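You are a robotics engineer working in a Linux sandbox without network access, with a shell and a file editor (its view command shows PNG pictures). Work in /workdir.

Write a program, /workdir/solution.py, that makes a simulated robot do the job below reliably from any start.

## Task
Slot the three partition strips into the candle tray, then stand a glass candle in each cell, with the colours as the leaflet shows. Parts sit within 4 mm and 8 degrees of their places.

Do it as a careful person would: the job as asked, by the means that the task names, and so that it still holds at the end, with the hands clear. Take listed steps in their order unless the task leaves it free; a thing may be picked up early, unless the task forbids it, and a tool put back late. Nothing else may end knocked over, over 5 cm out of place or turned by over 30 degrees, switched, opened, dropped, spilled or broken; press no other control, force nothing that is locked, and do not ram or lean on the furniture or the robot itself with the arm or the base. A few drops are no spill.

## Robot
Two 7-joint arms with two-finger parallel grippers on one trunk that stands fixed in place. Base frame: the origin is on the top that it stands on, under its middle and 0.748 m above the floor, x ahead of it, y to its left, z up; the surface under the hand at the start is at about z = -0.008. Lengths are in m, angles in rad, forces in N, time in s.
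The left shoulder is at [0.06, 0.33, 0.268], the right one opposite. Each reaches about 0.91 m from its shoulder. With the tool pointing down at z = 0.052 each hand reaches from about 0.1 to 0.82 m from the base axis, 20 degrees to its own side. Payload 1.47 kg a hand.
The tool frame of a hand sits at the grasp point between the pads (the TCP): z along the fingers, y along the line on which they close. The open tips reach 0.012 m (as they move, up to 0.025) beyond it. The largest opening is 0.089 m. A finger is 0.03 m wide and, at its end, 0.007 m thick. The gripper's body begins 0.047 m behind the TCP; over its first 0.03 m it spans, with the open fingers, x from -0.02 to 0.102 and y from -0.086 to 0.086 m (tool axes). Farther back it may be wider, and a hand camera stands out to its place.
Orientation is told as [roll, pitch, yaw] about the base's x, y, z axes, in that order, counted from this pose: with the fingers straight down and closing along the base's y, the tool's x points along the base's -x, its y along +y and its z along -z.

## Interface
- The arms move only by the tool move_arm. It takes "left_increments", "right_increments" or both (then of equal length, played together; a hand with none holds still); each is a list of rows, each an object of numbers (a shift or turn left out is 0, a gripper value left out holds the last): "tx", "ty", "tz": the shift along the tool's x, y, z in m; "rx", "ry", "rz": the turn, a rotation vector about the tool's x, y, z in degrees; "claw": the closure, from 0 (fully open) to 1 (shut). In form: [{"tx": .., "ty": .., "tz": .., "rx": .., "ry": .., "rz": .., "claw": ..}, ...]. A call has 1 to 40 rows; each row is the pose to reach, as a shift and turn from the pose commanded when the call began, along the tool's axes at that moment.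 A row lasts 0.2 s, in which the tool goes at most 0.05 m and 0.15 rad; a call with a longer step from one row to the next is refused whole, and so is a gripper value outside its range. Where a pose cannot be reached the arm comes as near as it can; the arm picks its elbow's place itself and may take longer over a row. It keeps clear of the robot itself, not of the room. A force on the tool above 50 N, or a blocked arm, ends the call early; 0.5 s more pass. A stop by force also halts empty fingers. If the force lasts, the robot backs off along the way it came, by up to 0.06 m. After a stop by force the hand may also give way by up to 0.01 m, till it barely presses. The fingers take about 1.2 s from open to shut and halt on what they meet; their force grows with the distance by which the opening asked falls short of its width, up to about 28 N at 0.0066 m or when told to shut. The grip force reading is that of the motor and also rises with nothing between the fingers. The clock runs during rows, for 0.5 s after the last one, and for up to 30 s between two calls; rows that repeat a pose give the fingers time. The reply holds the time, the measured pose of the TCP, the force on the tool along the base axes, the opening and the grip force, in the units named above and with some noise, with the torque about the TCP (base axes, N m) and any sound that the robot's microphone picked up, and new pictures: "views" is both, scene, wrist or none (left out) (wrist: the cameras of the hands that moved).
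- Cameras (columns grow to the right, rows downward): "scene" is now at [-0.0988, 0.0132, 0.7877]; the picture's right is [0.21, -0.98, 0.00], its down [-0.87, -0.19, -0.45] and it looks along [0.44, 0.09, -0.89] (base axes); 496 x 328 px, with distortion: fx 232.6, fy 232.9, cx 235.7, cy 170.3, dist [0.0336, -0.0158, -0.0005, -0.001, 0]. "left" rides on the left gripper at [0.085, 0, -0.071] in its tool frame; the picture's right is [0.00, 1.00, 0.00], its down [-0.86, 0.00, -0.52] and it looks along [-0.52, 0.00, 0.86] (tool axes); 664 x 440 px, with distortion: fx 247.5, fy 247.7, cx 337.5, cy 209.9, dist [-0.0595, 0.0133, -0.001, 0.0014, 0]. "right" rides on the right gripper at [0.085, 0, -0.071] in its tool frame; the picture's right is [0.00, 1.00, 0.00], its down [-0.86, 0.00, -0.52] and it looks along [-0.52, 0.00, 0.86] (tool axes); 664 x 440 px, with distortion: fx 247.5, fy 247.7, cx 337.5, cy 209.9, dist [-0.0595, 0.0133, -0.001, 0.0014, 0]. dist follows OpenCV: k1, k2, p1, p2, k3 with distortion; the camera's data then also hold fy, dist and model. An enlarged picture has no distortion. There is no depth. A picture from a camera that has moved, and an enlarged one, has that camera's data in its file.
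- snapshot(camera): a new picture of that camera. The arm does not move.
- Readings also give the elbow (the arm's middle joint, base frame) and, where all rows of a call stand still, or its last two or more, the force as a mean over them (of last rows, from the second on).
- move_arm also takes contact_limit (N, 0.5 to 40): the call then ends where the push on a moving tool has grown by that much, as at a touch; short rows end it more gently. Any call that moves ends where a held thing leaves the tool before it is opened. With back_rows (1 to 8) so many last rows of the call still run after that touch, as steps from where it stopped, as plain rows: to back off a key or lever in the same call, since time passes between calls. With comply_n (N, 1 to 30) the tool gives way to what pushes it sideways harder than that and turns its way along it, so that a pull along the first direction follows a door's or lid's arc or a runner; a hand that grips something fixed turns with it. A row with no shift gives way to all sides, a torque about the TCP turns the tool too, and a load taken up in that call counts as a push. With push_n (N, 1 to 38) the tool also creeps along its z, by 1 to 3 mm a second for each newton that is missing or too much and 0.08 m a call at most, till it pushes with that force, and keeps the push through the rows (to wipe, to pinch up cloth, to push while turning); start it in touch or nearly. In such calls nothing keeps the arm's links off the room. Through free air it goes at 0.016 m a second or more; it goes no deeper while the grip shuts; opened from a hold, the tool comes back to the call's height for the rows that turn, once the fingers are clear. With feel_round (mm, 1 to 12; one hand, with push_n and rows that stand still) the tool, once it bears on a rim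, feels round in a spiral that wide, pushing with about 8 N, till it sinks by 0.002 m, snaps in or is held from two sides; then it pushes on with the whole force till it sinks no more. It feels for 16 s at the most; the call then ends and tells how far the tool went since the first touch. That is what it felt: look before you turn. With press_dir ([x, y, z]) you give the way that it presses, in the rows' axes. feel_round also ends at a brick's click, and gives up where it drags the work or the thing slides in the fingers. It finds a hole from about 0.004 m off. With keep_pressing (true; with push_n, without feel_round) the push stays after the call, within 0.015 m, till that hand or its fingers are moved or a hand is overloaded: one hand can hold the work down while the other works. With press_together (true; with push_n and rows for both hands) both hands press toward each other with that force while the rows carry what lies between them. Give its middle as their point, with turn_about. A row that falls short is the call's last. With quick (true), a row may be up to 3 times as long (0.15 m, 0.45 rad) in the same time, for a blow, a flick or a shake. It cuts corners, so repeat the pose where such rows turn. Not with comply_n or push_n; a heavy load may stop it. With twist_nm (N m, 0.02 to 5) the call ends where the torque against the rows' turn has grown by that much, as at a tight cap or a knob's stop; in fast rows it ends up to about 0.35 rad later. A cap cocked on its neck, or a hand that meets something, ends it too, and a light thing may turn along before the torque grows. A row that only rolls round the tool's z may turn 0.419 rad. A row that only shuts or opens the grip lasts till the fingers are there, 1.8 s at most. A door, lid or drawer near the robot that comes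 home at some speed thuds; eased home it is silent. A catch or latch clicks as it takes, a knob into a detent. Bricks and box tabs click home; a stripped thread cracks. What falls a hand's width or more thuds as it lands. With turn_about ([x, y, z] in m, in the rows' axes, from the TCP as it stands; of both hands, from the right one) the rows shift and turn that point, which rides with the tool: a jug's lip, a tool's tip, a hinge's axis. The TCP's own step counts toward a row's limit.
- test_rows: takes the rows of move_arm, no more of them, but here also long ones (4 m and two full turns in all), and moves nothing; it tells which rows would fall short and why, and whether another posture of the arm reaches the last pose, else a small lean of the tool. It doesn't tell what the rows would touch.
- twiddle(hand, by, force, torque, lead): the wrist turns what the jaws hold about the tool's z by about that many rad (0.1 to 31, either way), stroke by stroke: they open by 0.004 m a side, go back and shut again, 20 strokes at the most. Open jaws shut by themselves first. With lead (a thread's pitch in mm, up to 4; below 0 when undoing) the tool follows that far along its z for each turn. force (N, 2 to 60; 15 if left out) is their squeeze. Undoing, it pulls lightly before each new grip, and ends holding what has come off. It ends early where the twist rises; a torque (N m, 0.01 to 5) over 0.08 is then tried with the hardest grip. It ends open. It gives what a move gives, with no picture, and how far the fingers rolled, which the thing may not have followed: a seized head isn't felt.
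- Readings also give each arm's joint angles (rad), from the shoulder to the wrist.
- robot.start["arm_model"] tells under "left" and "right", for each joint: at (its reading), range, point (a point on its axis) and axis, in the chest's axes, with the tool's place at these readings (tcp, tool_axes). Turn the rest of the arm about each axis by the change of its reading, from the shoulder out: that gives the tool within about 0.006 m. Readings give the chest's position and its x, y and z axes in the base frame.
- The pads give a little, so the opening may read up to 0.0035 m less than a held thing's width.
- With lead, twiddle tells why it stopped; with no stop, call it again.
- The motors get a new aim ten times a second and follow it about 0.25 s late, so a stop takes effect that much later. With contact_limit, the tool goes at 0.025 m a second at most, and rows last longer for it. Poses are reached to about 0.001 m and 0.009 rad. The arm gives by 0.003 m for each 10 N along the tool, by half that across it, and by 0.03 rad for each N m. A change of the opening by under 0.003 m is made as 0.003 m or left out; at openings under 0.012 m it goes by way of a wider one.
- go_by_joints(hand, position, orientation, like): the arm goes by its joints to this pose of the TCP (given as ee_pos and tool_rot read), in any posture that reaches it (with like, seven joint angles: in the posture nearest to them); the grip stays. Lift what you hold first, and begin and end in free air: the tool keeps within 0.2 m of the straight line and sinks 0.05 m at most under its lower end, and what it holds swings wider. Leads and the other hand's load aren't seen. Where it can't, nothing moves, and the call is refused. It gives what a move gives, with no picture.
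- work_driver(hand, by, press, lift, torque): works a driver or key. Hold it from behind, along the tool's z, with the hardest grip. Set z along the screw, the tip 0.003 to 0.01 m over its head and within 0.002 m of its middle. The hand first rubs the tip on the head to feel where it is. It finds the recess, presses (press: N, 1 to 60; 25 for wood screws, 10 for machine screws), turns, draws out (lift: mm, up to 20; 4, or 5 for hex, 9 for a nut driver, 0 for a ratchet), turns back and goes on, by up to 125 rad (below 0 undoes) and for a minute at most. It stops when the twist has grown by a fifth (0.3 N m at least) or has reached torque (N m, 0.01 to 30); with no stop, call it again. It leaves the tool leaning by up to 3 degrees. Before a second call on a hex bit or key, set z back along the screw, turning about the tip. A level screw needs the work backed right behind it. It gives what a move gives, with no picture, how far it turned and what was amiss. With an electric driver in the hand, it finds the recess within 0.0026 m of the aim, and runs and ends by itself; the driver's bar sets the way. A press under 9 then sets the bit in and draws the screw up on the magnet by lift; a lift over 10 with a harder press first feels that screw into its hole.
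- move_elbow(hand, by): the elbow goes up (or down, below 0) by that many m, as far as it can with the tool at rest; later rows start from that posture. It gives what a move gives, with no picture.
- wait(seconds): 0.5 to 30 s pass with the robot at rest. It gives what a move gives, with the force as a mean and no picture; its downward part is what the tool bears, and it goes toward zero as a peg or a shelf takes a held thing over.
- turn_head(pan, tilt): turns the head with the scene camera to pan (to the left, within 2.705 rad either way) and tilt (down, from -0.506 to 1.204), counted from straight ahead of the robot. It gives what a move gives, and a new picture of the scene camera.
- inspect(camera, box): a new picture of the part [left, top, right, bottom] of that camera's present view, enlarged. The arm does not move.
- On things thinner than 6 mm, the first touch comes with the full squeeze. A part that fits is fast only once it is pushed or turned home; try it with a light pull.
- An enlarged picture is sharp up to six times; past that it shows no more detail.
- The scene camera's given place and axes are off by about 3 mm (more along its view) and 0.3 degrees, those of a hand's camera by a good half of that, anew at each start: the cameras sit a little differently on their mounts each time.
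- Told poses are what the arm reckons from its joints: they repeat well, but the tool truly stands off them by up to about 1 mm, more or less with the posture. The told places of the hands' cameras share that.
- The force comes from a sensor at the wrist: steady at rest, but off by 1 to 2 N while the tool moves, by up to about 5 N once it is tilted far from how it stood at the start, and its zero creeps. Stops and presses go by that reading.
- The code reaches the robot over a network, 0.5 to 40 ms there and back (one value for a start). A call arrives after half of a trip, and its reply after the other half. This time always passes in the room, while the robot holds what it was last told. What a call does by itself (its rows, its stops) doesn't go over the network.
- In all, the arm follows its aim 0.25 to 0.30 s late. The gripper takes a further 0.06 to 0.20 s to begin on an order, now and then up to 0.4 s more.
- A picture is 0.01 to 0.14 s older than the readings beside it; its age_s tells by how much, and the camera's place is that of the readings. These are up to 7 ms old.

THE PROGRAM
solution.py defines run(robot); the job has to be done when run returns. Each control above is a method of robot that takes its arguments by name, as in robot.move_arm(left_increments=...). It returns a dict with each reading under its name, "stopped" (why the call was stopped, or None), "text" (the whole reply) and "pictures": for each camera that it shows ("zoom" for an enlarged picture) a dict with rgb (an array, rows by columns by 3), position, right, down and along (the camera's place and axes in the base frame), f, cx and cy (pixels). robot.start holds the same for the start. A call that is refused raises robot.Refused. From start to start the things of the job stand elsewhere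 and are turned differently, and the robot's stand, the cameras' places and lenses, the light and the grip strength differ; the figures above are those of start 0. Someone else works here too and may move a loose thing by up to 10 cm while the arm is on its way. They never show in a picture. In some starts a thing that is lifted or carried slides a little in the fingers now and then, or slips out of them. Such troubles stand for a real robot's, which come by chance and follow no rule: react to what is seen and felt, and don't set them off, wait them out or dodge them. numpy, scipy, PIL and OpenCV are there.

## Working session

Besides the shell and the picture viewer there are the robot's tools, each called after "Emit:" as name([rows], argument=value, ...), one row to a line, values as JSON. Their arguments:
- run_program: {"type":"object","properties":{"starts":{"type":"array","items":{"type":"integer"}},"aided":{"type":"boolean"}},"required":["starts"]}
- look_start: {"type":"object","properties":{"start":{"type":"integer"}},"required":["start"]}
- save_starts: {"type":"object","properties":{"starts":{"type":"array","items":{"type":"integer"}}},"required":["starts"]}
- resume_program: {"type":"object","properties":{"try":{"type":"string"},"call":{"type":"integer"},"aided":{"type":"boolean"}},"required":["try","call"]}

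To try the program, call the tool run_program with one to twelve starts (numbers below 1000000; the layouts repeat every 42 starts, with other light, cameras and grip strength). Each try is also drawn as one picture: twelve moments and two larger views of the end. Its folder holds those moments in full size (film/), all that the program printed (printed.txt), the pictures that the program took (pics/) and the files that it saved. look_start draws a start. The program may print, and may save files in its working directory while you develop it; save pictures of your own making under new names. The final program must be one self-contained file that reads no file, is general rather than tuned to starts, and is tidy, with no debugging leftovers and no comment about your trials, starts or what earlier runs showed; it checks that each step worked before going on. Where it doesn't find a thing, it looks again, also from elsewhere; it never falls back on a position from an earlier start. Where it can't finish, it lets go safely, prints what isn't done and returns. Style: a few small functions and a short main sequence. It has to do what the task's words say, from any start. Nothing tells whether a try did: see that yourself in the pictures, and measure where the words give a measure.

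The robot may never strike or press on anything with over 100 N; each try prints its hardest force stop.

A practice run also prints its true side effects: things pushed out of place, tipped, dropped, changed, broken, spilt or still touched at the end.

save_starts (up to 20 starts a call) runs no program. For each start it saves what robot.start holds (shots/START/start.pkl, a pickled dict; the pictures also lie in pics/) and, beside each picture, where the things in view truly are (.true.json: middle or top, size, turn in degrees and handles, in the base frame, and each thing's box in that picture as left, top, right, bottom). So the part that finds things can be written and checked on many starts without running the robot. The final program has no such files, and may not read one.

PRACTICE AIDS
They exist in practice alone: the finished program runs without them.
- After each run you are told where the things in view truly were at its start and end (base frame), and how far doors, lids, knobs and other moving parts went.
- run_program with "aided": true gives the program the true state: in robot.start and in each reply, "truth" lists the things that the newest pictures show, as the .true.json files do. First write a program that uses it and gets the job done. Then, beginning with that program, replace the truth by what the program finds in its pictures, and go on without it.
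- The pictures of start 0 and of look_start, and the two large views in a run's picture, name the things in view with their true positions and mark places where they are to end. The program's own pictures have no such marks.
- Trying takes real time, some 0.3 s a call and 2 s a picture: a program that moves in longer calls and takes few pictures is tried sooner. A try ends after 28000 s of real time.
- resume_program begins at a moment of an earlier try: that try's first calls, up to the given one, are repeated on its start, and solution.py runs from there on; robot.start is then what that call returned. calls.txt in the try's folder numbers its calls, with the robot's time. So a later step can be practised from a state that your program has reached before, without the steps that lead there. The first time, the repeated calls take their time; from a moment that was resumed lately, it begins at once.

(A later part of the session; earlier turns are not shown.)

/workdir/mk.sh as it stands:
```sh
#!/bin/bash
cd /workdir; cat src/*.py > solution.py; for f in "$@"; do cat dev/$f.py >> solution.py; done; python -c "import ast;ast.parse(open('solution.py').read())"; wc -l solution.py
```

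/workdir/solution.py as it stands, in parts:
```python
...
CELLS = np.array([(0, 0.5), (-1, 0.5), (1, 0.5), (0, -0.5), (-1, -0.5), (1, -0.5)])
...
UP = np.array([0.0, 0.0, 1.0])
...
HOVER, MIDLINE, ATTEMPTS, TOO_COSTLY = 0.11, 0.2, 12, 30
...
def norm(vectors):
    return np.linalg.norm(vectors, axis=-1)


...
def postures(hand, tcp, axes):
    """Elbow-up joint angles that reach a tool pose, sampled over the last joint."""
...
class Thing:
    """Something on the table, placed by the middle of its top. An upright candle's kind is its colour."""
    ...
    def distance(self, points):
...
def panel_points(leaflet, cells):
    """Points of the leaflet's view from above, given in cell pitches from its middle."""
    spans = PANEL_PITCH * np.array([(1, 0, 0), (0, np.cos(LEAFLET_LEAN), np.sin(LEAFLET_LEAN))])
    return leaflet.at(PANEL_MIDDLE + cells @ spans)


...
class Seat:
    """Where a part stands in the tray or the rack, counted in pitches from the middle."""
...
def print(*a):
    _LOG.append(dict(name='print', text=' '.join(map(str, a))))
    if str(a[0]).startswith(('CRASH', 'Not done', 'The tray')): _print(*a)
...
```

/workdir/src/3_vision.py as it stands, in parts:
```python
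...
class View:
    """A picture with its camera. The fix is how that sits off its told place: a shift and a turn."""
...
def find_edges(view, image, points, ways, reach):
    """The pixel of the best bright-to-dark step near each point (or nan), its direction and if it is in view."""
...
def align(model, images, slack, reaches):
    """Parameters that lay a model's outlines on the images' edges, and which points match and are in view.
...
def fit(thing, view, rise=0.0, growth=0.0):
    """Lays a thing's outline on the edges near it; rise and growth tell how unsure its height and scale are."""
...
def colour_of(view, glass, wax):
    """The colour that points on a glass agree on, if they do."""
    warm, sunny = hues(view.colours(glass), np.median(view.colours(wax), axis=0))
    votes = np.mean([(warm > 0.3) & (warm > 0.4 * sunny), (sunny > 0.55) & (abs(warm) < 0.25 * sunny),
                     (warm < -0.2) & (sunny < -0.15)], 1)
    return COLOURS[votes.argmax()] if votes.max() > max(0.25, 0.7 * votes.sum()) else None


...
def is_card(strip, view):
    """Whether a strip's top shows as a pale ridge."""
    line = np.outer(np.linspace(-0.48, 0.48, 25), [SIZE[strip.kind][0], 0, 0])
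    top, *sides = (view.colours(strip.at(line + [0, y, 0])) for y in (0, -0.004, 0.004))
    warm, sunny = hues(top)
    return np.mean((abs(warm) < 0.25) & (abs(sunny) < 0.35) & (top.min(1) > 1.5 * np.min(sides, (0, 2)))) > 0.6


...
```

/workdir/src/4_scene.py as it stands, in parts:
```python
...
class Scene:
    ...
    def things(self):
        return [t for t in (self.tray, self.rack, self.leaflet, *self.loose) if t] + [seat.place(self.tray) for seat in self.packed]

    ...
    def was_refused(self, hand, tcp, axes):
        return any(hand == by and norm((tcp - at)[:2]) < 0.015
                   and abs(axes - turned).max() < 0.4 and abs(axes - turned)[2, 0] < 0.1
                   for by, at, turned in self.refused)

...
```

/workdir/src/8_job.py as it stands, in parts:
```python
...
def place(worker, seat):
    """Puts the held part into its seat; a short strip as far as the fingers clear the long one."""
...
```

```bash
cd /workdir; cat src/7_worker.py src/8_job.py
```

```text
class Worker(Arms):
    """The robot with what it knows of the scene, of its cameras and of the part in its hand."""

    def __init__(self, robot):
        super().__init__(robot)
        self.scene, self.fix = Scene(), {"scene": np.zeros(6)}
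        self.grip = self.part = None
        self.attempt = 0

    def holds(self, hand):
        return bool(self.grip and self.grip.hand == hand and "left the tool" not in str(self.now.get("stopped"))
                    and self.opening(hand) > max(0.4 * self.part.width, self.part.width - 0.007))

    def rise(self, hand, height=0.16):
        if (lift := height - self.pose(hand)[0][2]) > 0.02:
            self.shift(hand, lift * UP, step=0.015)

    def travel(self, hand, q, pose=None):
        """Takes an arm to a posture, on a route clear of all that is known."""
        self.rise(hand)
        load = [(0, 0, 0.055, 0.024)] * self.holds(hand)
        *stops, _ = route(self.scene, hand, self.joints(hand), q, np.vstack([hand_shape(self.opening(hand)), *load]))
        return all(self.hop(hand, stop) for stop in stops) and self.hop(hand, q, pose)

    def park(self, hand):
        return norm(self.pose(hand)[0] - link_frames(hand, PARKED)[-1][0]) < 0.01 or self.travel(hand, PARKED)

    def visit(self, hand, tcp, axes, above=0.0):
        """Parks the other hand and brings this one above a pose that it can go down to."""
        cost, q = best_posture(self.scene, hand, tcp + above * UP, axes)
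        there = (cost < TOO_COSTLY and self.park(other(hand)) and self.travel(hand, q, (tcp + above * UP, axes))
                 and self.can_reach(hand, tcp, axes))
        if not there:
            self.scene.refused.append((hand, tcp, axes))
        return there

    def look(self, camera):
        """A new view, without the hand that carries the camera and what that holds. An empty hand opens for it."""
        if camera in SIDE and not self.grip and self.opening(camera) < OPEN - 0.005:
            self.jaws(camera, OPEN)
        view = View(self.robot.snapshot(camera=camera)["pictures"][camera], self.fix[camera])
        if camera not in SIDE:
            return view
        load = [self.grip.held(self.part, *self.pose(camera)).corners()] if self.holds(camera) else []
        return view.without(hand_bodies(*self.pose(camera), self.opening(camera)) + load)


# ------------------------------------------------------------------- looking

def get_ready(worker):
    """Raises and parks the hands, and on the way finds how their cameras sit."""
    for hand in SIDE:
        shots = [(worker.robot.start["pictures"][hand], *worker.pose(hand))]
        worker.rise(hand, 0.34)
        shots.append((worker.robot.snapshot(camera=hand)["pictures"][hand], *worker.pose(hand)))
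        worker.fix[hand] = camera_fix(shots)
    for hand in (*SIDE, *SIDE):
        worker.park(hand)
    worker.now = worker.robot.turn_head(pan=0.0, tilt=1.15)


def read_leaflet(worker, camera, view, leaflet):
    """The colours of the cells, from an enlarged picture of the leaflet's view from above, or None."""
    corners = view.project(panel_points(leaflet, rectangle(4.0, 3.0)[:, 0, :2])).clip(0, view.rgb.shape[1::-1])
    box = [int(edge) for edge in (*corners.min(0), *corners.max(0))]
    zoom = View(worker.robot.inspect(camera=camera, box=box)["pictures"]["zoom"], worker.fix[camera])
    leaflet = find_leaflet(zoom, pale_discs(zoom), worker.scene.table)
    colours = leaflet and read_colours(zoom, leaflet)
    return colours if colours and all(colours) else None


def glance(worker, camera):
    view = worker.look(camera)
    if (leaflet := worker.scene.take_in(view)) and not worker.scene.colours:
        worker.scene.colours = read_leaflet(worker, camera, view, leaflet)
    return view


def survey(worker, found):
    """Looks from one place after another until something is found, and tells whether it was.

    Later attempts begin elsewhere, lest one view mislead them all.
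    """
    places = [("scene", None)] + [(hand, place) for place in VIEWPOINTS for hand in ("right", "left")]
    for camera, place in places[worker.attempt // 2:] + places[:worker.attempt // 2]:
        if found():
            break
        if place:
            x, y, heading = np.array(place) * [1, SIDE[camera], SIDE[camera]]
            ready = worker.visit(camera, np.array([x, y, 0.3]), level(np.radians(heading)))
        else:
            ready = all(worker.park(hand) for hand in SIDE)
        if ready:
            glance(worker, camera)
    return found()


def hover_over(worker, thing, height=HOVER, aside=0.0):
    """Brings whichever hand is best placed above a thing, a little elsewhere at each attempt, and tells which."""
    offsets = np.array([(0, 0, 0), (-0.03, 0.02 + aside, 0.03), (0.02, -0.02 - aside, 0.05)]) + [-aside, 0, height]
    for turn in range(worker.attempt, worker.attempt + 6):
        cost, heading, grip = cheapest((*best_heading(worker.scene, grip, thing, OPEN), grip)
                                       for grip in (Grip(hand, 0.0, offsets[turn % 3]) for hand in SIDE))
        if cost < TOO_COSTLY and worker.visit(grip.hand, *grip.pose(thing.top, heading)):
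            return grip.hand
    raise Setback(f"no hand gets above the {NAMES[thing.kind]}")


def size_up(worker):
    """Finds the table's height and the parts' scale from how large the tray looks from two heights."""
    scene, hand, looks = worker.scene, hover_over(worker, worker.scene.tray), []
    for height in (0.0, 0.33):
        worker.rise(hand, height)
        view = worker.look(hand)
        if not scene.locate("tray", view):
            raise Setback("the tray isn't seen from above")
        tray = fit(scene.tray, scene.bare(view, scene.tray), growth=0.05).thing
        looks.append((view.place[2], (view.place[2] - tray.top[2]) / tray.scale))
    (near, seems_near), (far, seems_far) = looks
    scale = (far - near) / (seems_far - seems_near)
    if not abs(scale - scene.scale) < 0.06:
        raise Setback("two looks at the tray disagree")
    scene.resize(view.place[2] - scale * (seems_far + SIZE["tray"][2]), scale)
    glance(worker, hand)


def learn_job(worker):
    """Finds the tray, reads the leaflet and measures the parts."""
    scene = worker.scene
    scene.tray = None
    if not survey(worker, lambda: scene.tray and scene.colours):
        raise Setback("the leaflet can't be read" if scene.tray else "the tray isn't found")
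    size_up(worker)
    survey(worker, lambda: scene.rack and len(scene.parts(*COLOURS)) >= len(CELLS))


def look_in_rack(worker, kind):
    """Notes the strips of a kind in the rack. Unless some are seen, the rack counts as not found."""
    scene = worker.scene
    rack, scene.rack = scene.rack, None
    view = worker.look(hover_over(worker, rack, HOVER + 0.04))
    scene.rack = rack
    strips = find_strips(view, scene.locate("rack", view) or rack, kind)
    scene.note(strips[:1 if kind == "long" else 2])
    if not strips:
        scene.rack = None


def find_parts(worker, kind):
    """The loose parts of a kind. If none is known they are searched for, and a fallen candle is stood up."""
    scene = worker.scene
    if kind in STRIPS and not scene.parts(kind) and survey(worker, lambda: scene.rack):
        look_in_rack(worker, kind)
    if kind in COLOURS and survey(worker, lambda: scene.parts(kind, "fallen")):
        for candle in scene.parts("fallen"):
            if not scene.parts(kind):
                stand_up(worker, candle)
    if not scene.parts(kind):
        raise Setback("no such part is seen")
    return scene.parts(kind)


# ------------------------------------------------------------------ handling

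def approach(worker, grip, mark, spot_at, opening, clearance):
    """Brings the hand just above a spot that goes with a mark, which it keeps in sight in case it is moved.

    Gives the mark as last seen and the hand's pose at the spot.
    """
    scene, hand = worker.scene, grip.hand
    for _ in range(5):
        cost, heading = best_heading(scene, grip, spot_at(mark), opening)
        if cost > TOO_COSTLY:
            break
        tcp, axes = grip.pose(spot_at(mark).top, heading)
        there = worker.visit(hand, tcp, axes, HOVER)
        check_hold(worker)
        if not there:
            continue
        expected, mark = mark, scene.refresh(mark, worker.look(hand))
        if not mark:
            scene.refused.append((hand, tcp, axes))
            raise Setback(f"the {NAMES[expected.kind]} isn't seen where it was")
        spot = spot_at(mark)
        tcp, axes = grip.pose(spot.top, heading + mark.yaw - expected.yaw)
        if spot.apart(spot_at(expected)) < 0.012 and finger_gap(scene, spot, tcp, axes, opening) > 0.001:
            worker.line(hand, tcp + clearance * UP, axes)
            view = scene.bare(worker.look(hand), mark)
            check_hold(worker)
            again = fit(mark, view, 0.001)
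            if again.score > -0.05 and spot_at(again.thing).apart(spot) < 0.0025:
                mark = scene.standing(again.thing) if again and again.score > 0.1 else mark
                return mark, *grip.pose(spot_at(mark).top, heading + mark.yaw - expected.yaw)
    raise Setback(f"the {hand} hand doesn't get to the {NAMES[mark.kind]}")


def check_hold(worker):
    if worker.grip and not worker.holds(worker.grip.hand):
        raise Setback("it is not in the fingers")


def pick(worker, grip, part):
    """Takes hold of a part and lifts it."""
    hand, clearance = grip.hand, 0.075 if part.kind == "fallen" else 0.04
    part, tcp, axes = approach(worker, grip, part, lambda mark: mark, part.approach_opening, clearance)
    worker.jaws(hand, part.approach_opening)
    if not worker.line(hand, tcp, axes, contact_limit=6):
        worker.scene.refused += [(either, tcp, axes) for either in SIDE]
        raise Setback("the fingers met something on the way down")
    miss = (tcp - worker.pose(hand)[0]) @ axes @ ry(-grip.tilt) * [1, 0, 1]
    if abs(worker.jaws(hand, 0.0) - part.width) > 0.004:
        worker.jaws(hand, worker.opening(hand) + 0.01)
        raise Setback("the fingers didn't close on it")
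    worker.scene.forget(part)
    worker.grip, worker.part = replace(grip, offset=grip.offset + miss), part
    check_hold(worker)
    worker.shift(hand, HOVER * UP, step=0.015)
    check_hold(worker)


def lower(worker, tcp, axes):
    """Lowers the held part gently, and tells whether it got down, allowing for a slide in the fingers.

    Where it catches, it is eased the way that it is pushed, and away from the end that bears.
    """
    hand, reach, aim = worker.grip.hand, worker.part.size[0] / 2, tcp[:2]
    step, slide = (0.0008, 0.012) if worker.part.kind in STRIPS else (0.0016, 0.022)
    free = worker.load(hand)
    for _ in range(14):
        depth = max(worker.aim[hand][0][2] - 39 * step, tcp[2] - 0.005)
        clear = worker.line(hand, np.r_[aim, depth], axes, step, contact_limit=3)
        if worker.pose(hand)[0][2] < tcp[2] + (0.0 if clear else slide):
            return True
        if not worker.holds(hand) or "blocked" in str(worker.now["stopped"]):
            break
        if worker.now["stopped"]:
            worker.shift(hand, -0.0008 * UP)
            force, moment = worker.load(hand) - free
            aim = worker.aim[hand][0][:2]
            if force[2] > 0.8:
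                aim = aim + (0.002 * force - 0.0009 * np.cross(UP, moment) / reach)[:2] / max(force[2], 1.5)
                worker.shift(hand, 0.003 * UP)
                worker.line(hand, np.r_[aim, worker.aim[hand][0][2]], axes)
    return False


def let_go(worker):
    hand, worker.grip = worker.grip.hand, None
    worker.jaws(hand, worker.part.release_opening)
    worker.rise(hand)


def press_home(worker, hand, strip):
    """Presses a strip's middle down with the shut fingertips, and tells whether it is home."""
    tcp, axes = worker.aim[hand]
    home = strip.top - FINGER_TIP * axes[:, 2] + 0.015 * abs(axes[2, 0]) * UP
    worker.jaws(hand, 0.0)
    worker.line(hand, home + (BITE["short"] + 0.01) * UP, axes)
    worker.line(hand, home - 0.005 * UP, axes, step=0.0015, contact_limit=8)
    proud = worker.pose(hand)[0][2] - home[2]
    worker.line(hand, tcp, axes)
    return proud < 0.003


def place(worker, seat):
    """Puts the held part into its seat; a short strip as far as the fingers clear the long one."""
    def spot_at(tray):
        spot = seat.place(tray)
        return replace(spot, top=spot.top + (seat.kind == "short") * BITE["short"] * UP)

    _, tcp, axes = approach(worker, worker.grip, worker.scene.tray, spot_at, worker.part.release_opening,
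                            {"long": 0.05, "short": 0.042}.get(seat.kind, 0.057))
    if not lower(worker, tcp, axes):
        raise Setback("it doesn't go in")
    let_go(worker)


def is_seated(worker, seat, hand):
    """Checks from above that a seat is filled, and a strip's also by touch."""
    view = worker.look(hand)
    tray = worker.scene.locate("tray", view) or worker.scene.tray
    if seat.kind in STRIPS:
        return is_card(seat.place(tray), view) and press_home(worker, hand, seat.place(tray))
    candle = confirm(seat.place(tray), view)
    return bool(candle) and candle.apart(seat.place(tray)) < 0.006


def put_down(worker, spot):
    """Sets the held part down at a spot, or else right below, and lets go."""
    scene, grip, hand = worker.scene, worker.grip, worker.grip.hand
    for _ in range(4):
        tcp, axes = grip.pose(spot.top, best_heading(scene, grip, spot, spot.width)[1])
        if not worker.holds(hand) or worker.visit(hand, tcp, axes, HOVER):
            break
    else:
        tcp, axes = np.r_[worker.aim[hand][0][:2], tcp[2]], worker.aim[hand][1]
    if worker.holds(hand) and lower(worker, tcp, axes):
        scene.note([spot])
    let_go(worker)
    glance(worker, hand)


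def make_room(worker, part):
    """Frees a part that can't be handled where it is, by moving it or a candle beside it to a free spot."""
    scene = worker.scene
    if plan := plan_room(scene, part):
        grip, candle, spot = plan
        pick(worker, grip, candle)
        put_down(worker, spot)
        raise Setback("a candle had to be moved first")
    scene.refused = []
    scene.forget(part)
    glance(worker, hover_over(worker, part))
    raise Setback("no hand can take it there")


def stand_up(worker, candle):
    """Stands a fallen candle on a free spot."""
    scene = worker.scene
    view = worker.look(hover_over(worker, candle, aside=0.07))
    if not (candle := scene.refresh(candle, view)):
        raise Setback("the fallen candle isn't seen where it was")
    candle = headed_to_wax(candle, view.without(thing.corners() for thing in scene.lacking(candle).things()))
    scene.note([candle])
    _, before, after, spot = plan_righting(scene, candle)
    if not before:
        make_room(worker, candle)
    pick(worker, before, candle)
    worker.grip, worker.part = after, replace(spot, kind=COLOURS[glassy(back_colours(candle, view)).sum(1).argmax()])
    put_down(worker, worker.part)


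def pack(worker, seat):
    """Fetches the handiest part for a seat and puts it in, unless an earlier attempt turns out to have done so."""
    scene = worker.scene
    if not (seat in scene.tried and is_seated(worker, seat, hover_over(worker, seat.place(scene.tray)))):
        _, grip, part = cheapest((*plan_transfer(scene, part, seat.place(scene.tray)), part)
                                 for part in find_parts(worker, seat.kind))
        if not grip:
            make_room(worker, part)
        pick(worker, grip, part)
        scene.tried.append(seat)
        place(worker, seat)
        if not is_seated(worker, seat, grip.hand):
            raise Setback("it isn't seen in its seat")
    scene.packed.append(seat)


def persist(step, worker, *details):
    """Tries a step several times, and tells whether it worked."""
    for attempt in range(ATTEMPTS):
        worker.attempt = attempt
        try:
            step(worker, *details)
            return True
        except (Setback, worker.robot.Refused) as setback:
            print("Trying again:", *details, setback)
            if worker.grip:
                put_down(worker, worker.part)
    return False


def run(robot):
    worker = Worker(robot)
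    get_ready(worker)
    if not persist(learn_job, worker):
        return print("Not done: nothing is packed.")
    seats = [Seat("long", "tray", 0, 0), Seat("short", "tray", -0.5, 0, np.pi / 2), Seat("short", "tray", 0.5, 0, np.pi / 2)]
    seats += [Seat(colour, "tray", *cell) for colour, cell in zip(worker.scene.colours, CELLS)]
    while seats and persist(pack, worker, seats[0]):
        seats.pop(0)
    for hand in SIDE:
        worker.park(hand)
    print("Not done: " + ", ".join(map(str, seats)) if seats else "The tray is packed.")
```

```bash
cd /workdir; ./mk.sh; python -m pyflakes solution.py 2>&1 | head; awk 'length>125{print FILENAME": "FNR": "length}' solution.py; grep -n "truth\|open(\|print(" solution.py; python - <<'E'
import ast,re,collections
s=open('solution.py').read(); t=ast.parse(s)
names=[n.name for n in ast.walk(t) if isinstance(n,(ast.FunctionDef,ast.ClassDef))]
for n in t.body:
    if isinstance(n,ast.Assign):
        for x in ast.walk(n.targets[0]):
            if isinstance(x,ast.Name): names.append(x.id)
for n in names:
    if len(re.findall(r'\b'+n+r'\b',s))<2: print('unused',n)
E
```

```text
1339 solution.py
python3.13: No module named pyflakes
solution.py: 538: 126
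solution.py: 640: 132
1322:            print("Trying again:", *details, setback)
1332:        return print("Not done: nothing is packed.")
1339:    print("Not done: " + ", ".join(map(str, seats)) if seats else "The tray is packed.")
unused run
unused __str__
unused __bool__
unused __lt__
```

```bash
cd /workdir; awk 'length>120{print FNR": "length": "$0}' solution.py
```

```text
363: 122:     feet = [(a - UP * height, b - UP * height) for a, b in outer if np.cross(UP, b - a) @ (eye - a) > 0.008 * norm(b - a)]
399: 121:             find_edges(view, image, *lines, reach) for (view, *lines), image in zip(model(guess[:-1] * slack), images)]))
453: 122:     return align(lambda fix: [(View(picture, fix), tcp + points @ axes.T, ways @ axes.T) for picture, tcp, axes in shots],
538: 126:                 best = max(fit(Thing("fallen", middle + radius * UP, yaw, scale), view) for yaw in np.arange(12) * np.pi / 12)
567: 125:     return [seen.thing for seen in sorted(grooves, reverse=True) if seen and seen.score > 0.15 and is_card(seen.thing, view)]
616: 122:     return [colour_of(view, panel_points(leaflet, cell + ring), panel_points(leaflet, cell + ring / 2)) for cell in CELLS]
622: 122:     finger = [(x, inner + y, tip - z) for x in (-0.016, 0.016) for y, z in ((0, 0), (0.011, 0), (0.015, 0.04), (0, 0.04))]
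640: 132:         return [t for t in (self.tray, self.rack, self.leaflet, *self.loose) if t] + [seat.place(self.tray) for seat in self.packed]
787: 123:     to_things = (np.min([centres[..., 2] - scene.table] + [t.distance(centres) for t in scene.things()], 0) - radii).min(1)
822: 124:         if gap > 0.002 and not scene.was_refused(grip.hand, tcp, axes) and len(postures(grip.hand, tcp + HOVER * UP, axes)):
843: 121:     """Cost of taking a fallen candle, leaning over its wax, and standing it up; the grips before and after; its spot."""
1333: 125:     seats = [Seat("long", "tray", 0, 0), Seat("short", "tray", -0.5, 0, np.pi / 2), Seat("short", "tray", 0.5, 0, np.pi / 2)]
```

```bash
cd /workdir; cp solution.py /tmp/before_wrap.py; cat dev/sub.py; python - <<'E'
import sys; sys.path.insert(0,'dev')
def sub(f,a,b):
    p='src/'+f; s=open(p).read(); assert s.count(a)==1,(f,a,s.count(a)); open(p,'w').write(s.replace(a,b))
V='3_vision.py'
sub(V,'''    feet = [(a - UP * height, b - UP * height) for a, b in outer if np.cross(UP, b - a) @ (eye - a) > 0.008 * norm(b - a)]''',
'''    feet = [(a - UP * height, b - UP * height) for a, b in outer
            if np.cross(UP, b - a) @ (eye - a) > 0.008 * norm(b - a)]''')
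sub(V,'''            find_edges(view, image, *lines, reach) for (view, *lines), image in zip(model(guess[:-1] * slack), images)]))''',
'''            find_edges(view, image, *lines, reach)
            for (view, *lines), image in zip(model(guess[:-1] * slack), images)]))''')
sub(V,'''    return align(lambda fix: [(View(picture, fix), tcp + points @ axes.T, ways @ axes.T) for picture, tcp, axes in shots],''',
'''    return align(lambda fix: [(View(picture, fix), tcp + points @ axes.T, ways @ axes.T)
                              for picture, tcp, axes in shots],''')
sub(V,'''                best = max(fit(Thing("fallen", middle + radius * UP, yaw, scale), view) for yaw in np.arange(12) * np.pi / 12)''',
'''                best = max(fit(Thing("fallen", middle + radius * UP, yaw, scale), view)
                           for yaw in np.arange(12) * np.pi / 12)''')
sub(V,'''    return [seen.thing for seen in sorted(grooves, reverse=True) if seen and seen.score > 0.15 and is_card(seen.thing, view)]''',
'''    return [seen.thing for seen in sorted(grooves, reverse=True)
            if seen and seen.score > 0.15 and is_card(seen.thing, view)]''')
sub(V,'''    return [colour_of(view, panel_points(leaflet, cell + ring), panel_points(leaflet, cell + ring / 2)) for cell in CELLS]''',
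'''    return [colour_of(view, panel_points(leaflet, cell + ring), panel_points(leaflet, cell + ring / 2))
            for cell in CELLS]''')
sub(V,'''    finger = [(x, inner + y, tip - z) for x in (-0.016, 0.016) for y, z in ((0, 0), (0.011, 0), (0.015, 0.04), (0, 0.04))]''',
'''    finger = [(x, inner + y, tip - z) for x in (-0.016, 0.016)
              for y, z in ((0, 0), (0.011, 0), (0.015, 0.04), (0, 0.04))]''')
sub('4_scene.py','''        return [t for t in (self.tray, self.rack, self.leaflet, *self.loose) if t] + [seat.place(self.tray) for seat in self.packed]''',
'''        return ([t for t in (self.tray, self.rack, self.leaflet, *self.loose) if t]
                + [seat.place(self.tray) for seat in self.packed])''')
P='5_plan.py'
sub(P,'''    to_things = (np.min([centres[..., 2] - scene.table] + [t.distance(centres) for t in scene.things()], 0) - radii).min(1)''',
'''    to_things = (np.min([centres[..., 2] - scene.table] + [t.distance(centres) for t in scene.things()], 0)
                 - radii).min(1)''')
sub(P,'''        if gap > 0.002 and not scene.was_refused(grip.hand, tcp, axes) and len(postures(grip.hand, tcp + HOVER * UP, axes)):''',
'''        if (gap > 0.002 and not scene.was_refused(grip.hand, tcp, axes)
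                and len(postures(grip.hand, tcp + HOVER * UP, axes))):''')
sub(P,'''    """Cost of taking a fallen candle, leaning over its wax, and standing it up; the grips before and after; its spot."""''',
'''    """Cost of taking a fallen candle, leaning over its wax, and standing it up; the two grips; its new spot."""''')
sub('8_job.py','''    seats = [Seat("long", "tray", 0, 0), Seat("short", "tray", -0.5, 0, np.pi / 2), Seat("short", "tray", 0.5, 0, np.pi / 2)]''',
'''    seats = [Seat("long", "tray", 0, 0),
             Seat("short", "tray", -0.5, 0, np.pi / 2), Seat("short", "tray", 0.5, 0, np.pi / 2)]''')
E
./mk.sh; awk 'length>120{print FNR}' solution.py; python - <<'E'
import ast
def strip(t):
    for n in ast.walk(t):
        if isinstance(n,(ast.FunctionDef,ast.ClassDef,ast.Module)) and ast.get_docstring(n): n.body=n.body[1:] or [ast.Pass()]
    return ast.dump(t)
print('same code:',strip(ast.parse(open('/tmp/before_wrap.py').read()))==strip(ast.parse(open('/workdir/solution.py').read())))
E
md5sum solution.py
```

```text
def sub(f,a,b):
    f='/workdir/src/'+f if not '/' in f else f
    s=open(f).read(); assert s.count(a)==1,(f,s.count(a),a); open(f,'w').write(s.replace(a,b))

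import re
def repl(f,name,new):
    f='/workdir/src/'+f; s=open(f).read(); m=re.search(r'^def %s\(.*?(?=^\n\n|\Z)'%name,s,re.S|re.M); open(f,'w').write(s[:m.start()]+new.lstrip('\n')+s[m.end():])
1350 solution.py
same code: True
f9c931784c9e0f7c6e42467e5c21dbf0  solution.py
```

Emit:
run_program(starts=[30,31,32,33,34,35,36,37,38,39,40,41], aided=false)

```text
start 30: the program ran to its end; ended at 202 s after 148 calls; force stops 0; side effects: none; picture: runs/025_start30/film.png
truly, at the start (base frame, m): candle tray middle [0.261, 0.089, 0.016], turned -87.0 degrees; long partition strip middle [0.083, 0.033, 0.025], turned 84.0 degrees; short partition strip middle [0.159, 0.025, 0.025], turned 84.0 degrees; short partition strip middle [0.121, 0.029, 0.025], turned 84.0 degrees; glass candle middle [0.365, 0.467, 0.03], turned 140.0 degrees; glass candle middle [0.278, 0.285, 0.03], turned -36.0 degrees; glass candle middle [0.171, 0.602, 0.03], turned -133.0 degrees; glass candle middle [0.147, 0.445, 0.03], turned -98.0 degrees; glass candle middle [0.308, 0.38, 0.03], turned -156.0 degrees; glass candle middle [0.102, 0.208, 0.03], turned -77.0 degrees
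truly, at the end (base frame, m): candle tray middle [0.261, 0.089, 0.016], turned -87.0 degrees; long partition strip middle [0.083, 0.033, 0.025], turned 84.0 degrees; short partition strip middle [0.159, 0.025, 0.025], turned 84.0 degrees; short partition strip middle [0.121, 0.029, 0.025], turned 84.0 degrees; glass candle middle [0.365, 0.467, 0.03], turned 140.0 degrees; glass candle middle [0.278, 0.285, 0.03], turned -36.0 degrees; glass candle middle [0.171, 0.602, 0.03], turned -133.0 degrees; glass candle middle [0.147, 0.445, 0.03], turned -98.0 degrees; glass candle middle [0.308, 0.38, 0.03], turned -156.0 degrees; glass candle middle [0.102, 0.208, 0.03], turned -77.0 degrees
Trying again: long strip at (0, 0) the right hand doesn't get to the long strip
Trying again: long strip at (0, 0) the right hand doesn't get to the long strip
Trying again: long strip at (0, 0) the left hand doesn't get to the long strip
Trying again: long strip at (0, 0) the left hand doesn't get to the long strip
Trying again: long strip at (0, 0) the right hand doesn't get to the long strip
Trying again: long strip at (0, 0) the right hand doesn't get to the long strip
Trying again: long strip at (0, 0) the left hand doesn't get to the long strip
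Trying again: long strip at (0, 0) the left hand doesn't get to the long strip
Trying again: long strip at (0, 0) the right hand doesn't get to the long strip
Trying again: long strip at (0, 0) no hand gets above the long strip
Trying again: long strip at (0, 0) the right hand doesn't get to the long strip
Trying again: long strip at (0, 0) the right hand doesn't get to the long strip
Not done: long strip at (0, 0), short strip at (-0.5, 0), short strip at (0.5, 0), yellow candle at (0, 0.5), red candle at (-1, 0.5), blue candle at (1, 0.5), yellow candle at (0, -0.5), blue candle at (-1, -0.5), red candle at (1, -0.5)

start 31: the program ran to its end; ended at 456 s after 299 calls; force stops 0; side effects: none; picture: runs/025_start31/film.png
truly, at the start (base frame, m): candle tray middle [0.257, -0.018, 0.012], turned -81.0 degrees; long partition strip middle [0.285, 0.261, 0.023], turned -83.0 degrees; short partition strip middle [0.202, 0.251, 0.023], turned -83.0 degrees; short partition strip middle [0.244, 0.256, 0.023], turned -83.0 degrees; glass candle middle [0.194, -0.289, 0.028], turned -49.0 degrees; glass candle middle [0.132, -0.047, 0.028], turned 22.0 degrees; glass candle middle [0.394, 0.007, 0.028], turned -93.0 degrees; glass candle middle [0.364, -0.245, 0.028], turned -150.0 degrees; glass candle middle [0.238, -0.174, 0.028], turned -118.0 degrees; glass candle middle [0.391, -0.12, 0.028], turned -155.0 degrees; leaflet middle [0.583, 0.046, 0.136], turned -74.0 degrees
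truly, at the end (base frame, m): candle tray middle [0.257, -0.016, 0.012], turned -81.0 degrees; long partition strip middle [0.257, -0.015, 0.021], turned -81.0 degrees; short partition strip middle [0.261, -0.043, 0.021], turned -171.0 degrees; short partition strip middle [0.252, 0.013, 0.021], turned -171.0 degrees; glass candle middle [0.277, 0.045, 0.032], turned 170.0 degrees; glass candle middle [0.229, -0.02, 0.032], turned -14.0 degrees; glass candle middle [0.219, 0.037, 0.032], turned -63.0 degrees; glass candle middle [0.294, -0.068, 0.032], turned 158.0 degrees; glass candle middle [0.285, -0.011, 0.032], turned -64.0 degrees; glass candle middle [0.236, -0.076, 0.032], turned -86.0 degrees; partition strip carton middle [0.767, -0.422, 0.064], turned -79.0 degrees
Trying again: blue candle at (1, 0.5) the blue candle isn't seen where it was
The tray is packed.

start 32: the program ran to its end; ended at 451 s after 290 calls; force stops 0; side effects: none; picture: runs/025_start32/film.png
truly, at the start (base frame, m): candle tray middle [0.211, 0.083, 0.019], turned 164.0 degrees; long partition strip middle [0.291, 0.283, 0.029], turned -93.0 degrees; short partition strip middle [0.21, 0.288, 0.029], turned -93.0 degrees; short partition strip middle [0.25, 0.286, 0.029], turned -93.0 degrees; glass candle middle [0.187, -0.2, 0.034], turned -155.0 degrees; glass candle middle [0.345, -0.08, 0.034], turned -32.0 degrees; glass candle middle [0.437, -0.242, 0.034], turned -16.0 degrees; glass candle middle [0.329, -0.219, 0.034], turned 42.0 degrees; glass candle middle [0.102, -0.202, 0.034], turned 37.0 degrees; glass candle middle [0.187, -0.113, 0.034], turned 176.0 degrees; leaflet middle [0.577, 0.088, 0.139], turned -80.0 degrees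; partition strip carton middle [0.647, -0.474, 0.072], turned -89.0 degrees
truly, at the end (base frame, m): candle tray middle [0.208, 0.084, 0.019], turned 164.0 degrees; long partition strip middle [0.208, 0.084, 0.027], turned 164.0 degrees; short partition strip middle [0.181, 0.092, 0.027], turned -106.0 degrees; short partition strip middle [0.235, 0.076, 0.027], turned -106.0 degrees; glass candle middle [0.163, 0.127, 0.038], turned 114.0 degrees; glass candle middle [0.201, 0.057, 0.038], turned -3.0 degrees; glass candle middle [0.147, 0.072, 0.038], turned -168.0 degrees; glass candle middle [0.271, 0.095, 0.038], turned 70.0 degrees; glass candle middle [0.217, 0.11, 0.038], turned -114.0 degrees; glass candle middle [0.255, 0.041, 0.038], turned -110.0 degrees; partition strip carton middle [0.647, -0.474, 0.072], turned -89.0 degrees
The tray is packed.

start 33: the program ran to its end; ended at 505 s after 316 calls; force stops 0; side effects: none; picture: runs/025_start33/film.png
truly, at the start (base frame, m): candle tray middle [0.157, 0.036, 0.009], turned -99.0 degrees; long partition strip middle [0.303, 0.368, 0.019], turned -91.0 degrees; short partition strip middle [0.225, 0.37, 0.019], turned -91.0 degrees; short partition strip middle [0.264, 0.369, 0.019], turned -91.0 degrees; glass candle middle [0.126, -0.159, 0.024], turned 163.0 degrees; glass candle middle [0.226, 0.243, 0.024], turned -112.0 degrees; glass candle middle [0.314, 0.015, 0.024], turned 74.0 degrees; glass candle middle [0.307, -0.126, 0.024], turned 148.0 degrees; glass candle middle [0.303, -0.253, 0.024], turned 14.0 degrees; glass candle middle [0.435, -0.101, 0.024], turned -90.0 degrees; leaflet middle [0.585, 0.163, 0.116], turned -82.0 degrees; partition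 strip carton middle [0.688, -0.376, 0.064], turned -87.0 degrees
truly, at the end (base frame, m): candle tray middle [0.158, 0.041, 0.009], turned -99.0 degrees; long partition strip middle [0.159, 0.041, 0.017], turned 81.0 degrees; short partition strip middle [0.155, 0.014, 0.017], turned 171.0 degrees; short partition strip middle [0.163, 0.067, 0.017], turned -9.0 degrees; glass candle middle [0.124, -0.009, 0.028], turned -101.0 degrees; glass candle middle [0.184, 0.037, 0.028], turned -71.0 degrees; glass candle middle [0.14, 0.098, 0.028], turned 109.0 degrees; glass candle middle [0.176, -0.017, 0.028], turned 138.0 degrees; glass candle middle [0.132, 0.044, 0.028], turned 65.0 degrees; glass candle middle [0.193, 0.09, 0.028], turned -114.0 degrees; partition strip carton middle [0.688, -0.376, 0.064], turned -87.0 degrees
Trying again: yellow candle at (0, 0.5) the yellow candle isn't seen where it was
The tray is packed.

start 34: the program ran to its end; ended at 457 s after 299 calls; force stops 0; side effects: none; picture: runs/025_start34/film.png
truly, at the start (base frame, m): candle tray middle [0.193, -0.124, 0.012], turned -102.0 degrees; long partition strip middle [0.28, 0.098, 0.022], turned -87.0 degrees; short partition strip middle [0.204, 0.094, 0.022], turned -87.0 degrees; short partition strip middle [0.242, 0.096, 0.022], turned -87.0 degrees; glass candle middle [0.184, -0.33, 0.027], turned -160.0 degrees; glass candle middle [0.364, -0.195, 0.027], turned -140.0 degrees; glass candle middle [0.535, -0.444, 0.027], turned -94.0 degrees; glass candle middle [0.36, -0.389, 0.027], turned 66.0 degrees; glass candle middle [0.352, -0.477, 0.027], turned 134.0 degrees; glass candle middle [0.157, -0.462, 0.027], turned -172.0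 degrees; leaflet middle [0.531, -0.064, 0.131], turned -87.0 degrees
truly, at the end (base frame, m): candle tray middle [0.193, -0.126, 0.012], turned -103.0 degrees; long partition strip middle [0.193, -0.126, 0.02], turned -103.0 degrees; short partition strip middle [0.199, -0.101, 0.02], turned -13.0 degrees; short partition strip middle [0.187, -0.152, 0.02], turned -13.0 degrees; glass candle middle [0.156, -0.171, 0.03], turned -52.0 degrees; glass candle middle [0.167, -0.121, 0.03], turned -167.0 degrees; glass candle middle [0.208, -0.183, 0.03], turned 179.0 degrees; glass candle middle [0.179, -0.07, 0.03], turned 143.0 degrees; glass candle middle [0.218, -0.132, 0.03], turned 166.0 degrees; glass candle middle [0.23, -0.081, 0.03], turned -79.0 degrees; partition strip carton middle [0.717, -0.617, 0.066], turned -83.0 degrees
The tray is packed.

start 35: the simulator could not run this start; take another

start 36: the program ran to its end; ended at 475 s after 310 calls; force stops 0; side effects: none; picture: runs/025_start36/film.png
truly, at the start (base frame, m): candle tray middle [0.151, -0.151, 0.019], turned -95.0 degrees; long partition strip middle [0.223, 0.072, 0.03], turned -85.0 degrees; short partition strip middle [0.14, 0.065, 0.03], turned -85.0 degrees; short partition strip middle [0.182, 0.069, 0.03], turned -85.0 degrees; glass candle middle [0.18, -0.377, 0.035], turned 79.0 degrees; glass candle middle [-0.04, -0.119, 0.035], turned -167.0 degrees; glass candle middle [0.287, -0.458, 0.035], turned -31.0 degrees; glass candle middle [0.298, -0.356, 0.035], turned -10.0 degrees; glass candle middle [0.342, -0.262, 0.035], turned -163.0 degrees; glass candle middle [0.322, -0.117, 0.035], turned -101.0 degrees; leaflet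 middle [0.526, -0.078, 0.131], turned -76.0 degrees; partition strip carton middle [0.682, -0.626, 0.068], turned -81.0 degrees
truly, at the end (base frame, m): candle tray middle [0.151, -0.149, 0.019], turned -95.0 degrees; long partition strip middle [0.151, -0.15, 0.028], turned -95.0 degrees; short partition strip middle [0.154, -0.121, 0.028], turned -5.0 degrees; short partition strip middle [0.149, -0.178, 0.028], turned -5.0 degrees; glass candle middle [0.184, -0.095, 0.039], turned 89.0 degrees; glass candle middle [0.179, -0.152, 0.039], turned 68.0 degrees; glass candle middle [0.127, -0.09, 0.039], turned 84.0 degrees; glass candle middle [0.174, -0.208, 0.039], turned 13.0 degrees; glass candle middle [0.123, -0.148, 0.039], turned -153.0 degrees; glass candle middle [0.117, -0.205, 0.039], turned 34.0 degrees; partition strip carton middle [0.682, -0.626, 0.068], turned -81.0 degrees
Trying again: yellow candle at (0, 0.5) it is not in the fingers
Trying again: blue candle at (-1, -0.5) it is not in the fingers
The tray is packed.

start 37: the program ran to its end; ended at 1103 s after 756 calls; force stops 0; side effects: yellow candle is still touched; picture: runs/025_start37/film.png
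truly, at the start (base frame, m): candle tray middle [0.191, 0.08, 0.015], turned 170.0 degrees; long partition strip middle [0.316, 0.344, 0.025], turned -94.0 degrees; short partition strip middle [0.234, 0.35, 0.025], turned -94.0 degrees; short partition strip middle [0.275, 0.347, 0.025], turned -94.0 degrees; glass candle middle [0.074, -0.197, 0.031], turned 5.0 degrees; glass candle middle [0.26, -0.078, 0.031], turned 109.0 degrees; glass candle middle [0.386, 0.08, 0.031], turned 153.0 degrees; glass candle middle [0.348, -0.092, 0.031], turned 6.0 degrees; glass candle middle [0.124, -0.077, 0.031], turned -130.0 degrees; glass candle middle [0.326, -0.18, 0.031], turned -99.0 degrees; leaflet middle [0.577, 0.025, 0.123], turned -93.0 degrees
truly, at the end (base frame, m): candle tray middle [0.102, 0.137, 0.015], turned 163.0 degrees; long partition strip middle [0.101, 0.137, 0.023], turned 163.0 degrees; short partition strip middle [0.129, 0.128, 0.023], turned -107.0 degrees; short partition strip middle [0.075, 0.145, 0.023], turned -107.0 degrees; glass candle middle [0.074, -0.197, 0.031], turned 5.0 degrees; glass candle middle [0.063, 0.037, 0.02], turned -157.0 degrees; glass candle middle [0.386, 0.08, 0.031], turned 153.0 degrees; glass candle middle [0.348, -0.092, 0.031], turned 6.0 degrees; glass candle middle [0.162, -0.138, 0.031], turned -42.0 degrees; glass candle middle [0.326, -0.18, 0.031], turned -99.0 degrees; partition strip carton middle [0.666, -0.415, 0.06], turned -90.0 degrees
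Trying again: yellow candle at (0, 0.5) it is not in the fingers
Trying again: yellow candle at (0, 0.5) it doesn't go in
Trying again: yellow candle at (0, 0.5) it doesn't go in
Trying again: yellow candle at (0, 0.5) it doesn't go in
Trying again: yellow candle at (0, 0.5) the left hand doesn't get to the tray
Trying again: yellow candle at (0, 0.5) it doesn't go in
Trying again: yellow candle at (0, 0.5) it doesn't go in
Trying again: yellow candle at (0, 0.5) the yellow candle isn't seen where it was
Trying again: yellow candle at (0, 0.5) the right hand doesn't get to the tray
Trying again: yellow candle at (0, 0.5) a candle had to be moved first
Trying again: yellow candle at (0, 0.5) it doesn't go in
Trying again: yellow candle at (0, 0.5) the yellow candle isn't seen where it was
Not done: yellow candle at (0, 0.5), red candle at (-1, 0.5), blue candle at (1, 0.5), yellow candle at (0, -0.5), blue candle at (-1, -0.5), red candle at (1, -0.5)

start 38: the program ran to its end; ended at 432 s after 284 calls; force stops 0; side effects: none; picture: runs/025_start38/film.png
truly, at the start (base frame, m): candle tray middle [0.354, 0.042, 0.015], turned -165.0 degrees; long partition strip middle [0.277, 0.25, 0.025], turned -87.0 degrees; short partition strip middle [0.196, 0.247, 0.025], turned -87.0 degrees; short partition strip middle [0.236, 0.249, 0.025], turned -87.0 degrees; glass candle middle [0.188, -0.077, 0.03], turned 29.0 degrees; glass candle middle [0.0, -0.097, 0.03], turned -81.0 degrees; glass candle middle [0.342, -0.235, 0.03], turned -53.0 degrees; glass candle middle [0.313, -0.117, 0.03], turned -175.0 degrees; glass candle middle [0.108, 0.045, 0.03], turned -46.0 degrees; glass candle middle [0.228, -0.359, 0.03], turned 70.0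 degrees; leaflet middle [0.591, 0.004, 0.129], turned -89.0 degrees
truly, at the end (base frame, m): candle tray middle [0.355, 0.043, 0.015], turned -165.0 degrees; long partition strip middle [0.355, 0.043, 0.023], turned -165.0 degrees; short partition strip middle [0.328, 0.036, 0.023], turned -75.0 degrees; short partition strip middle [0.382, 0.05, 0.023], turned -75.0 degrees; glass candle middle [0.294, 0.056, 0.034], turned 103.0 degrees; glass candle middle [0.362, 0.016, 0.034], turned 122.0 degrees; glass candle middle [0.308, 0.003, 0.034], turned -19.0 degrees; glass candle middle [0.403, 0.085, 0.034], turned -118.0 degrees; glass candle middle [0.347, 0.07, 0.034], turned 2.0 degrees; glass candle middle [0.417, 0.03, 0.034], turned 94.0 degrees; partition strip carton middle [0.711, -0.465, 0.066], turned -83.0 degrees
Trying again: blue candle at (1, 0.5) the blue candle isn't seen where it was
The tray is packed.

start 39: the program ran to its end; ended at 551 s after 351 calls; force stops 0; side effects: none; picture: runs/025_start39/film.png
truly, at the start (base frame, m): candle tray middle [0.293, -0.012, 0.017], turned -37.0 degrees; long partition strip middle [0.299, 0.267, 0.027], turned -90.0 degrees; short partition strip middle [0.219, 0.267, 0.027], turned -90.0 degrees; short partition strip middle [0.259, 0.267, 0.027], turned -90.0 degrees; glass candle middle [0.316, -0.167, 0.032], turned -82.0 degrees; glass candle middle [0.395, 0.164, 0.032], turned 1.0 degrees; glass candle middle [0.321, -0.297, 0.032], turned 115.0 degrees; glass candle middle [0.121, -0.212, 0.032], turned -117.0 degrees; glass candle middle [0.29, 0.134, 0.032], turned -7.0 degrees; glass candle middle [0.186, -0.294, 0.032], turned -80.0 degrees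; leaflet middle [0.574, 0.057, 0.14], turned -94.0 degrees
truly, at the end (base frame, m): candle tray middle [0.294, -0.012, 0.017], turned -37.0 degrees; long partition strip middle [0.295, -0.012, 0.025], turned 143.0 degrees; short partition strip middle [0.316, -0.029, 0.025], turned -127.0 degrees; short partition strip middle [0.273, 0.004, 0.025], turned -127.0 degrees; glass candle middle [0.322, -0.067, 0.036], turned -134.0 degrees; glass candle middle [0.278, -0.034, 0.036], turned -67.0 degrees; glass candle middle [0.355, -0.023, 0.036], turned -3.0 degrees; glass candle middle [0.234, -0.001, 0.036], turned 71.0 degrees; glass candle middle [0.311, 0.009, 0.036], turned -29.0 degrees; glass candle middle [0.266, 0.042, 0.036], turned 3.0 degrees; partition strip carton middle [0.699, -0.468, 0.066], turned -86.0 degrees
Trying again: blue candle at (1, 0.5) the blue candle isn't seen where it was
Trying again: blue candle at (-1, -0.5) it is not in the fingers
The tray is packed.

start 40: the program ran to its end; ended at 1330 s after 984 calls; force stops 0; side effects: none; picture: runs/025_start40/film.png
truly, at the start (base frame, m): candle tray middle [0.378, 0.01, 0.013], turned -156.0 degrees; long partition strip middle [0.334, 0.238, 0.023], turned -95.0 degrees; short partition strip middle [0.256, 0.244, 0.023], turned -95.0 degrees; short partition strip middle [0.295, 0.241, 0.023], turned -95.0 degrees; glass candle middle [0.151, -0.257, 0.028], turned 111.0 degrees; glass candle middle [0.191, -0.133, 0.028], turned 108.0 degrees; glass candle middle [0.049, -0.201, 0.028], turned -101.0 degrees; glass candle middle [0.386, -0.141, 0.028], turned -112.0 degrees; glass candle middle [0.245, -0.222, 0.028], turned 145.0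 degrees; glass candle middle [0.133, -0.039, 0.028], turned 58.0 degrees; leaflet middle [0.617, 0.037, 0.118], turned -94.0 degrees; partition strip carton middle [0.675, -0.526, 0.066], turned -91.0 degrees
truly, at the end (base frame, m): candle tray middle [0.373, 0.008, 0.013], turned -156.0 degrees; long partition strip middle [0.373, 0.008, 0.021], turned -156.0 degrees; short partition strip middle [0.397, 0.019, 0.021], turned -66.0 degrees; short partition strip middle [0.348, -0.003, 0.021], turned -66.0 degrees; glass candle middle [0.151, -0.257, 0.028], turned 111.0 degrees; glass candle middle [0.248, -0.137, 0.018], turned 87.0 degrees; glass candle middle [0.049, -0.201, 0.028], turned -101.0 degrees; glass candle middle [0.411, 0.055, 0.032], turned -118.0 degrees; glass candle middle [0.361, 0.032, 0.032], turned 154.0 degrees; glass candle middle [0.313, 0.01, 0.032], turned 96.0 degrees; partition strip carton middle [0.675, -0.526, 0.066], turned -91.0 degrees
Trying again: yellow candle at (0, 0.5) it is not in the fingers
Trying again: yellow candle at (0, -0.5) the fallen candle isn't seen where it was
Trying again: yellow candle at (0, -0.5) the fallen candle isn't seen where it was
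Trying again: yellow candle at (0, -0.5) the fallen candle isn't seen where it was
Trying again: yellow candle at (0, -0.5) the fallen candle isn't seen where it was
Trying again: yellow candle at (0, -0.5) the fallen candle isn't seen where it was
Trying again: yellow candle at (0, -0.5) the fallen candle isn't seen where it was
Trying again: yellow candle at (0, -0.5) the fallen candle isn't seen where it was
Trying again: yellow candle at (0, -0.5) the fallen candle isn't seen where it was
Trying again: yellow candle at (0, -0.5) the fallen candle isn't seen where it was
Trying again: yellow candle at (0, -0.5) the fallen candle isn't seen where it was
Trying again: yellow candle at (0, -0.5) the fallen candle isn't seen where it was
Trying again: yellow candle at (0, -0.5) the fallen candle isn't seen where it was
Not done: yellow candle at (0, -0.5), blue candle at (-1, -0.5), red candle at (1, -0.5)

start 41: the program ran to its end; ended at 495 s after 312 calls; force stops 0; side effects: none; picture: runs/025_start41/film.png
truly, at the start (base frame, m): candle tray middle [0.21, -0.012, 0.013], turned 170.0 degrees; long partition strip middle [0.305, 0.338, 0.023], turned -89.0 degrees; short partition strip middle [0.221, 0.336, 0.023], turned -89.0 degrees; short partition strip middle [0.263, 0.337, 0.023], turned -89.0 degrees; glass candle middle [0.29, -0.154, 0.029], turned 68.0 degrees; glass candle middle [0.158, 0.175, 0.029], turned -97.0 degrees; glass candle middle [0.051, -0.106, 0.029], turned -141.0 degrees; glass candle middle [0.379, 0.201, 0.029], turned -79.0 degrees; glass candle middle [0.385, 0.028, 0.029], turned 38.0 degrees; glass candle middle [0.442, -0.127, 0.029], turned -97.0 degrees; leaflet middle [0.56, 0.161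, 0.118], turned -82.0 degrees; partition strip carton middle [0.715, -0.391, 0.065], turned -85.0 degrees
truly, at the end (base frame, m): candle tray middle [0.213, -0.013, 0.013], turned 170.0 degrees; long partition strip middle [0.214, -0.013, 0.021], turned 170.0 degrees; short partition strip middle [0.185, -0.008, 0.021], turned -100.0 degrees; short partition strip middle [0.241, -0.019, 0.021], turned -100.0 degrees; glass candle middle [0.162, 0.025, 0.033], turned 73.0 degrees; glass candle middle [0.218, 0.015, 0.033], turned -78.0 degrees; glass candle middle [0.276, 0.004, 0.033], turned 13.0 degrees; glass candle middle [0.151, -0.032, 0.033], turned -59.0 degrees; glass candle middle [0.208, -0.041, 0.033], turned 16.0 degrees; glass candle middle [0.265, -0.052, 0.033], turned -122.0 degrees; partition strip carton middle [0.715, -0.391, 0.065], turned -85.0 degrees
The tray is packed.
```

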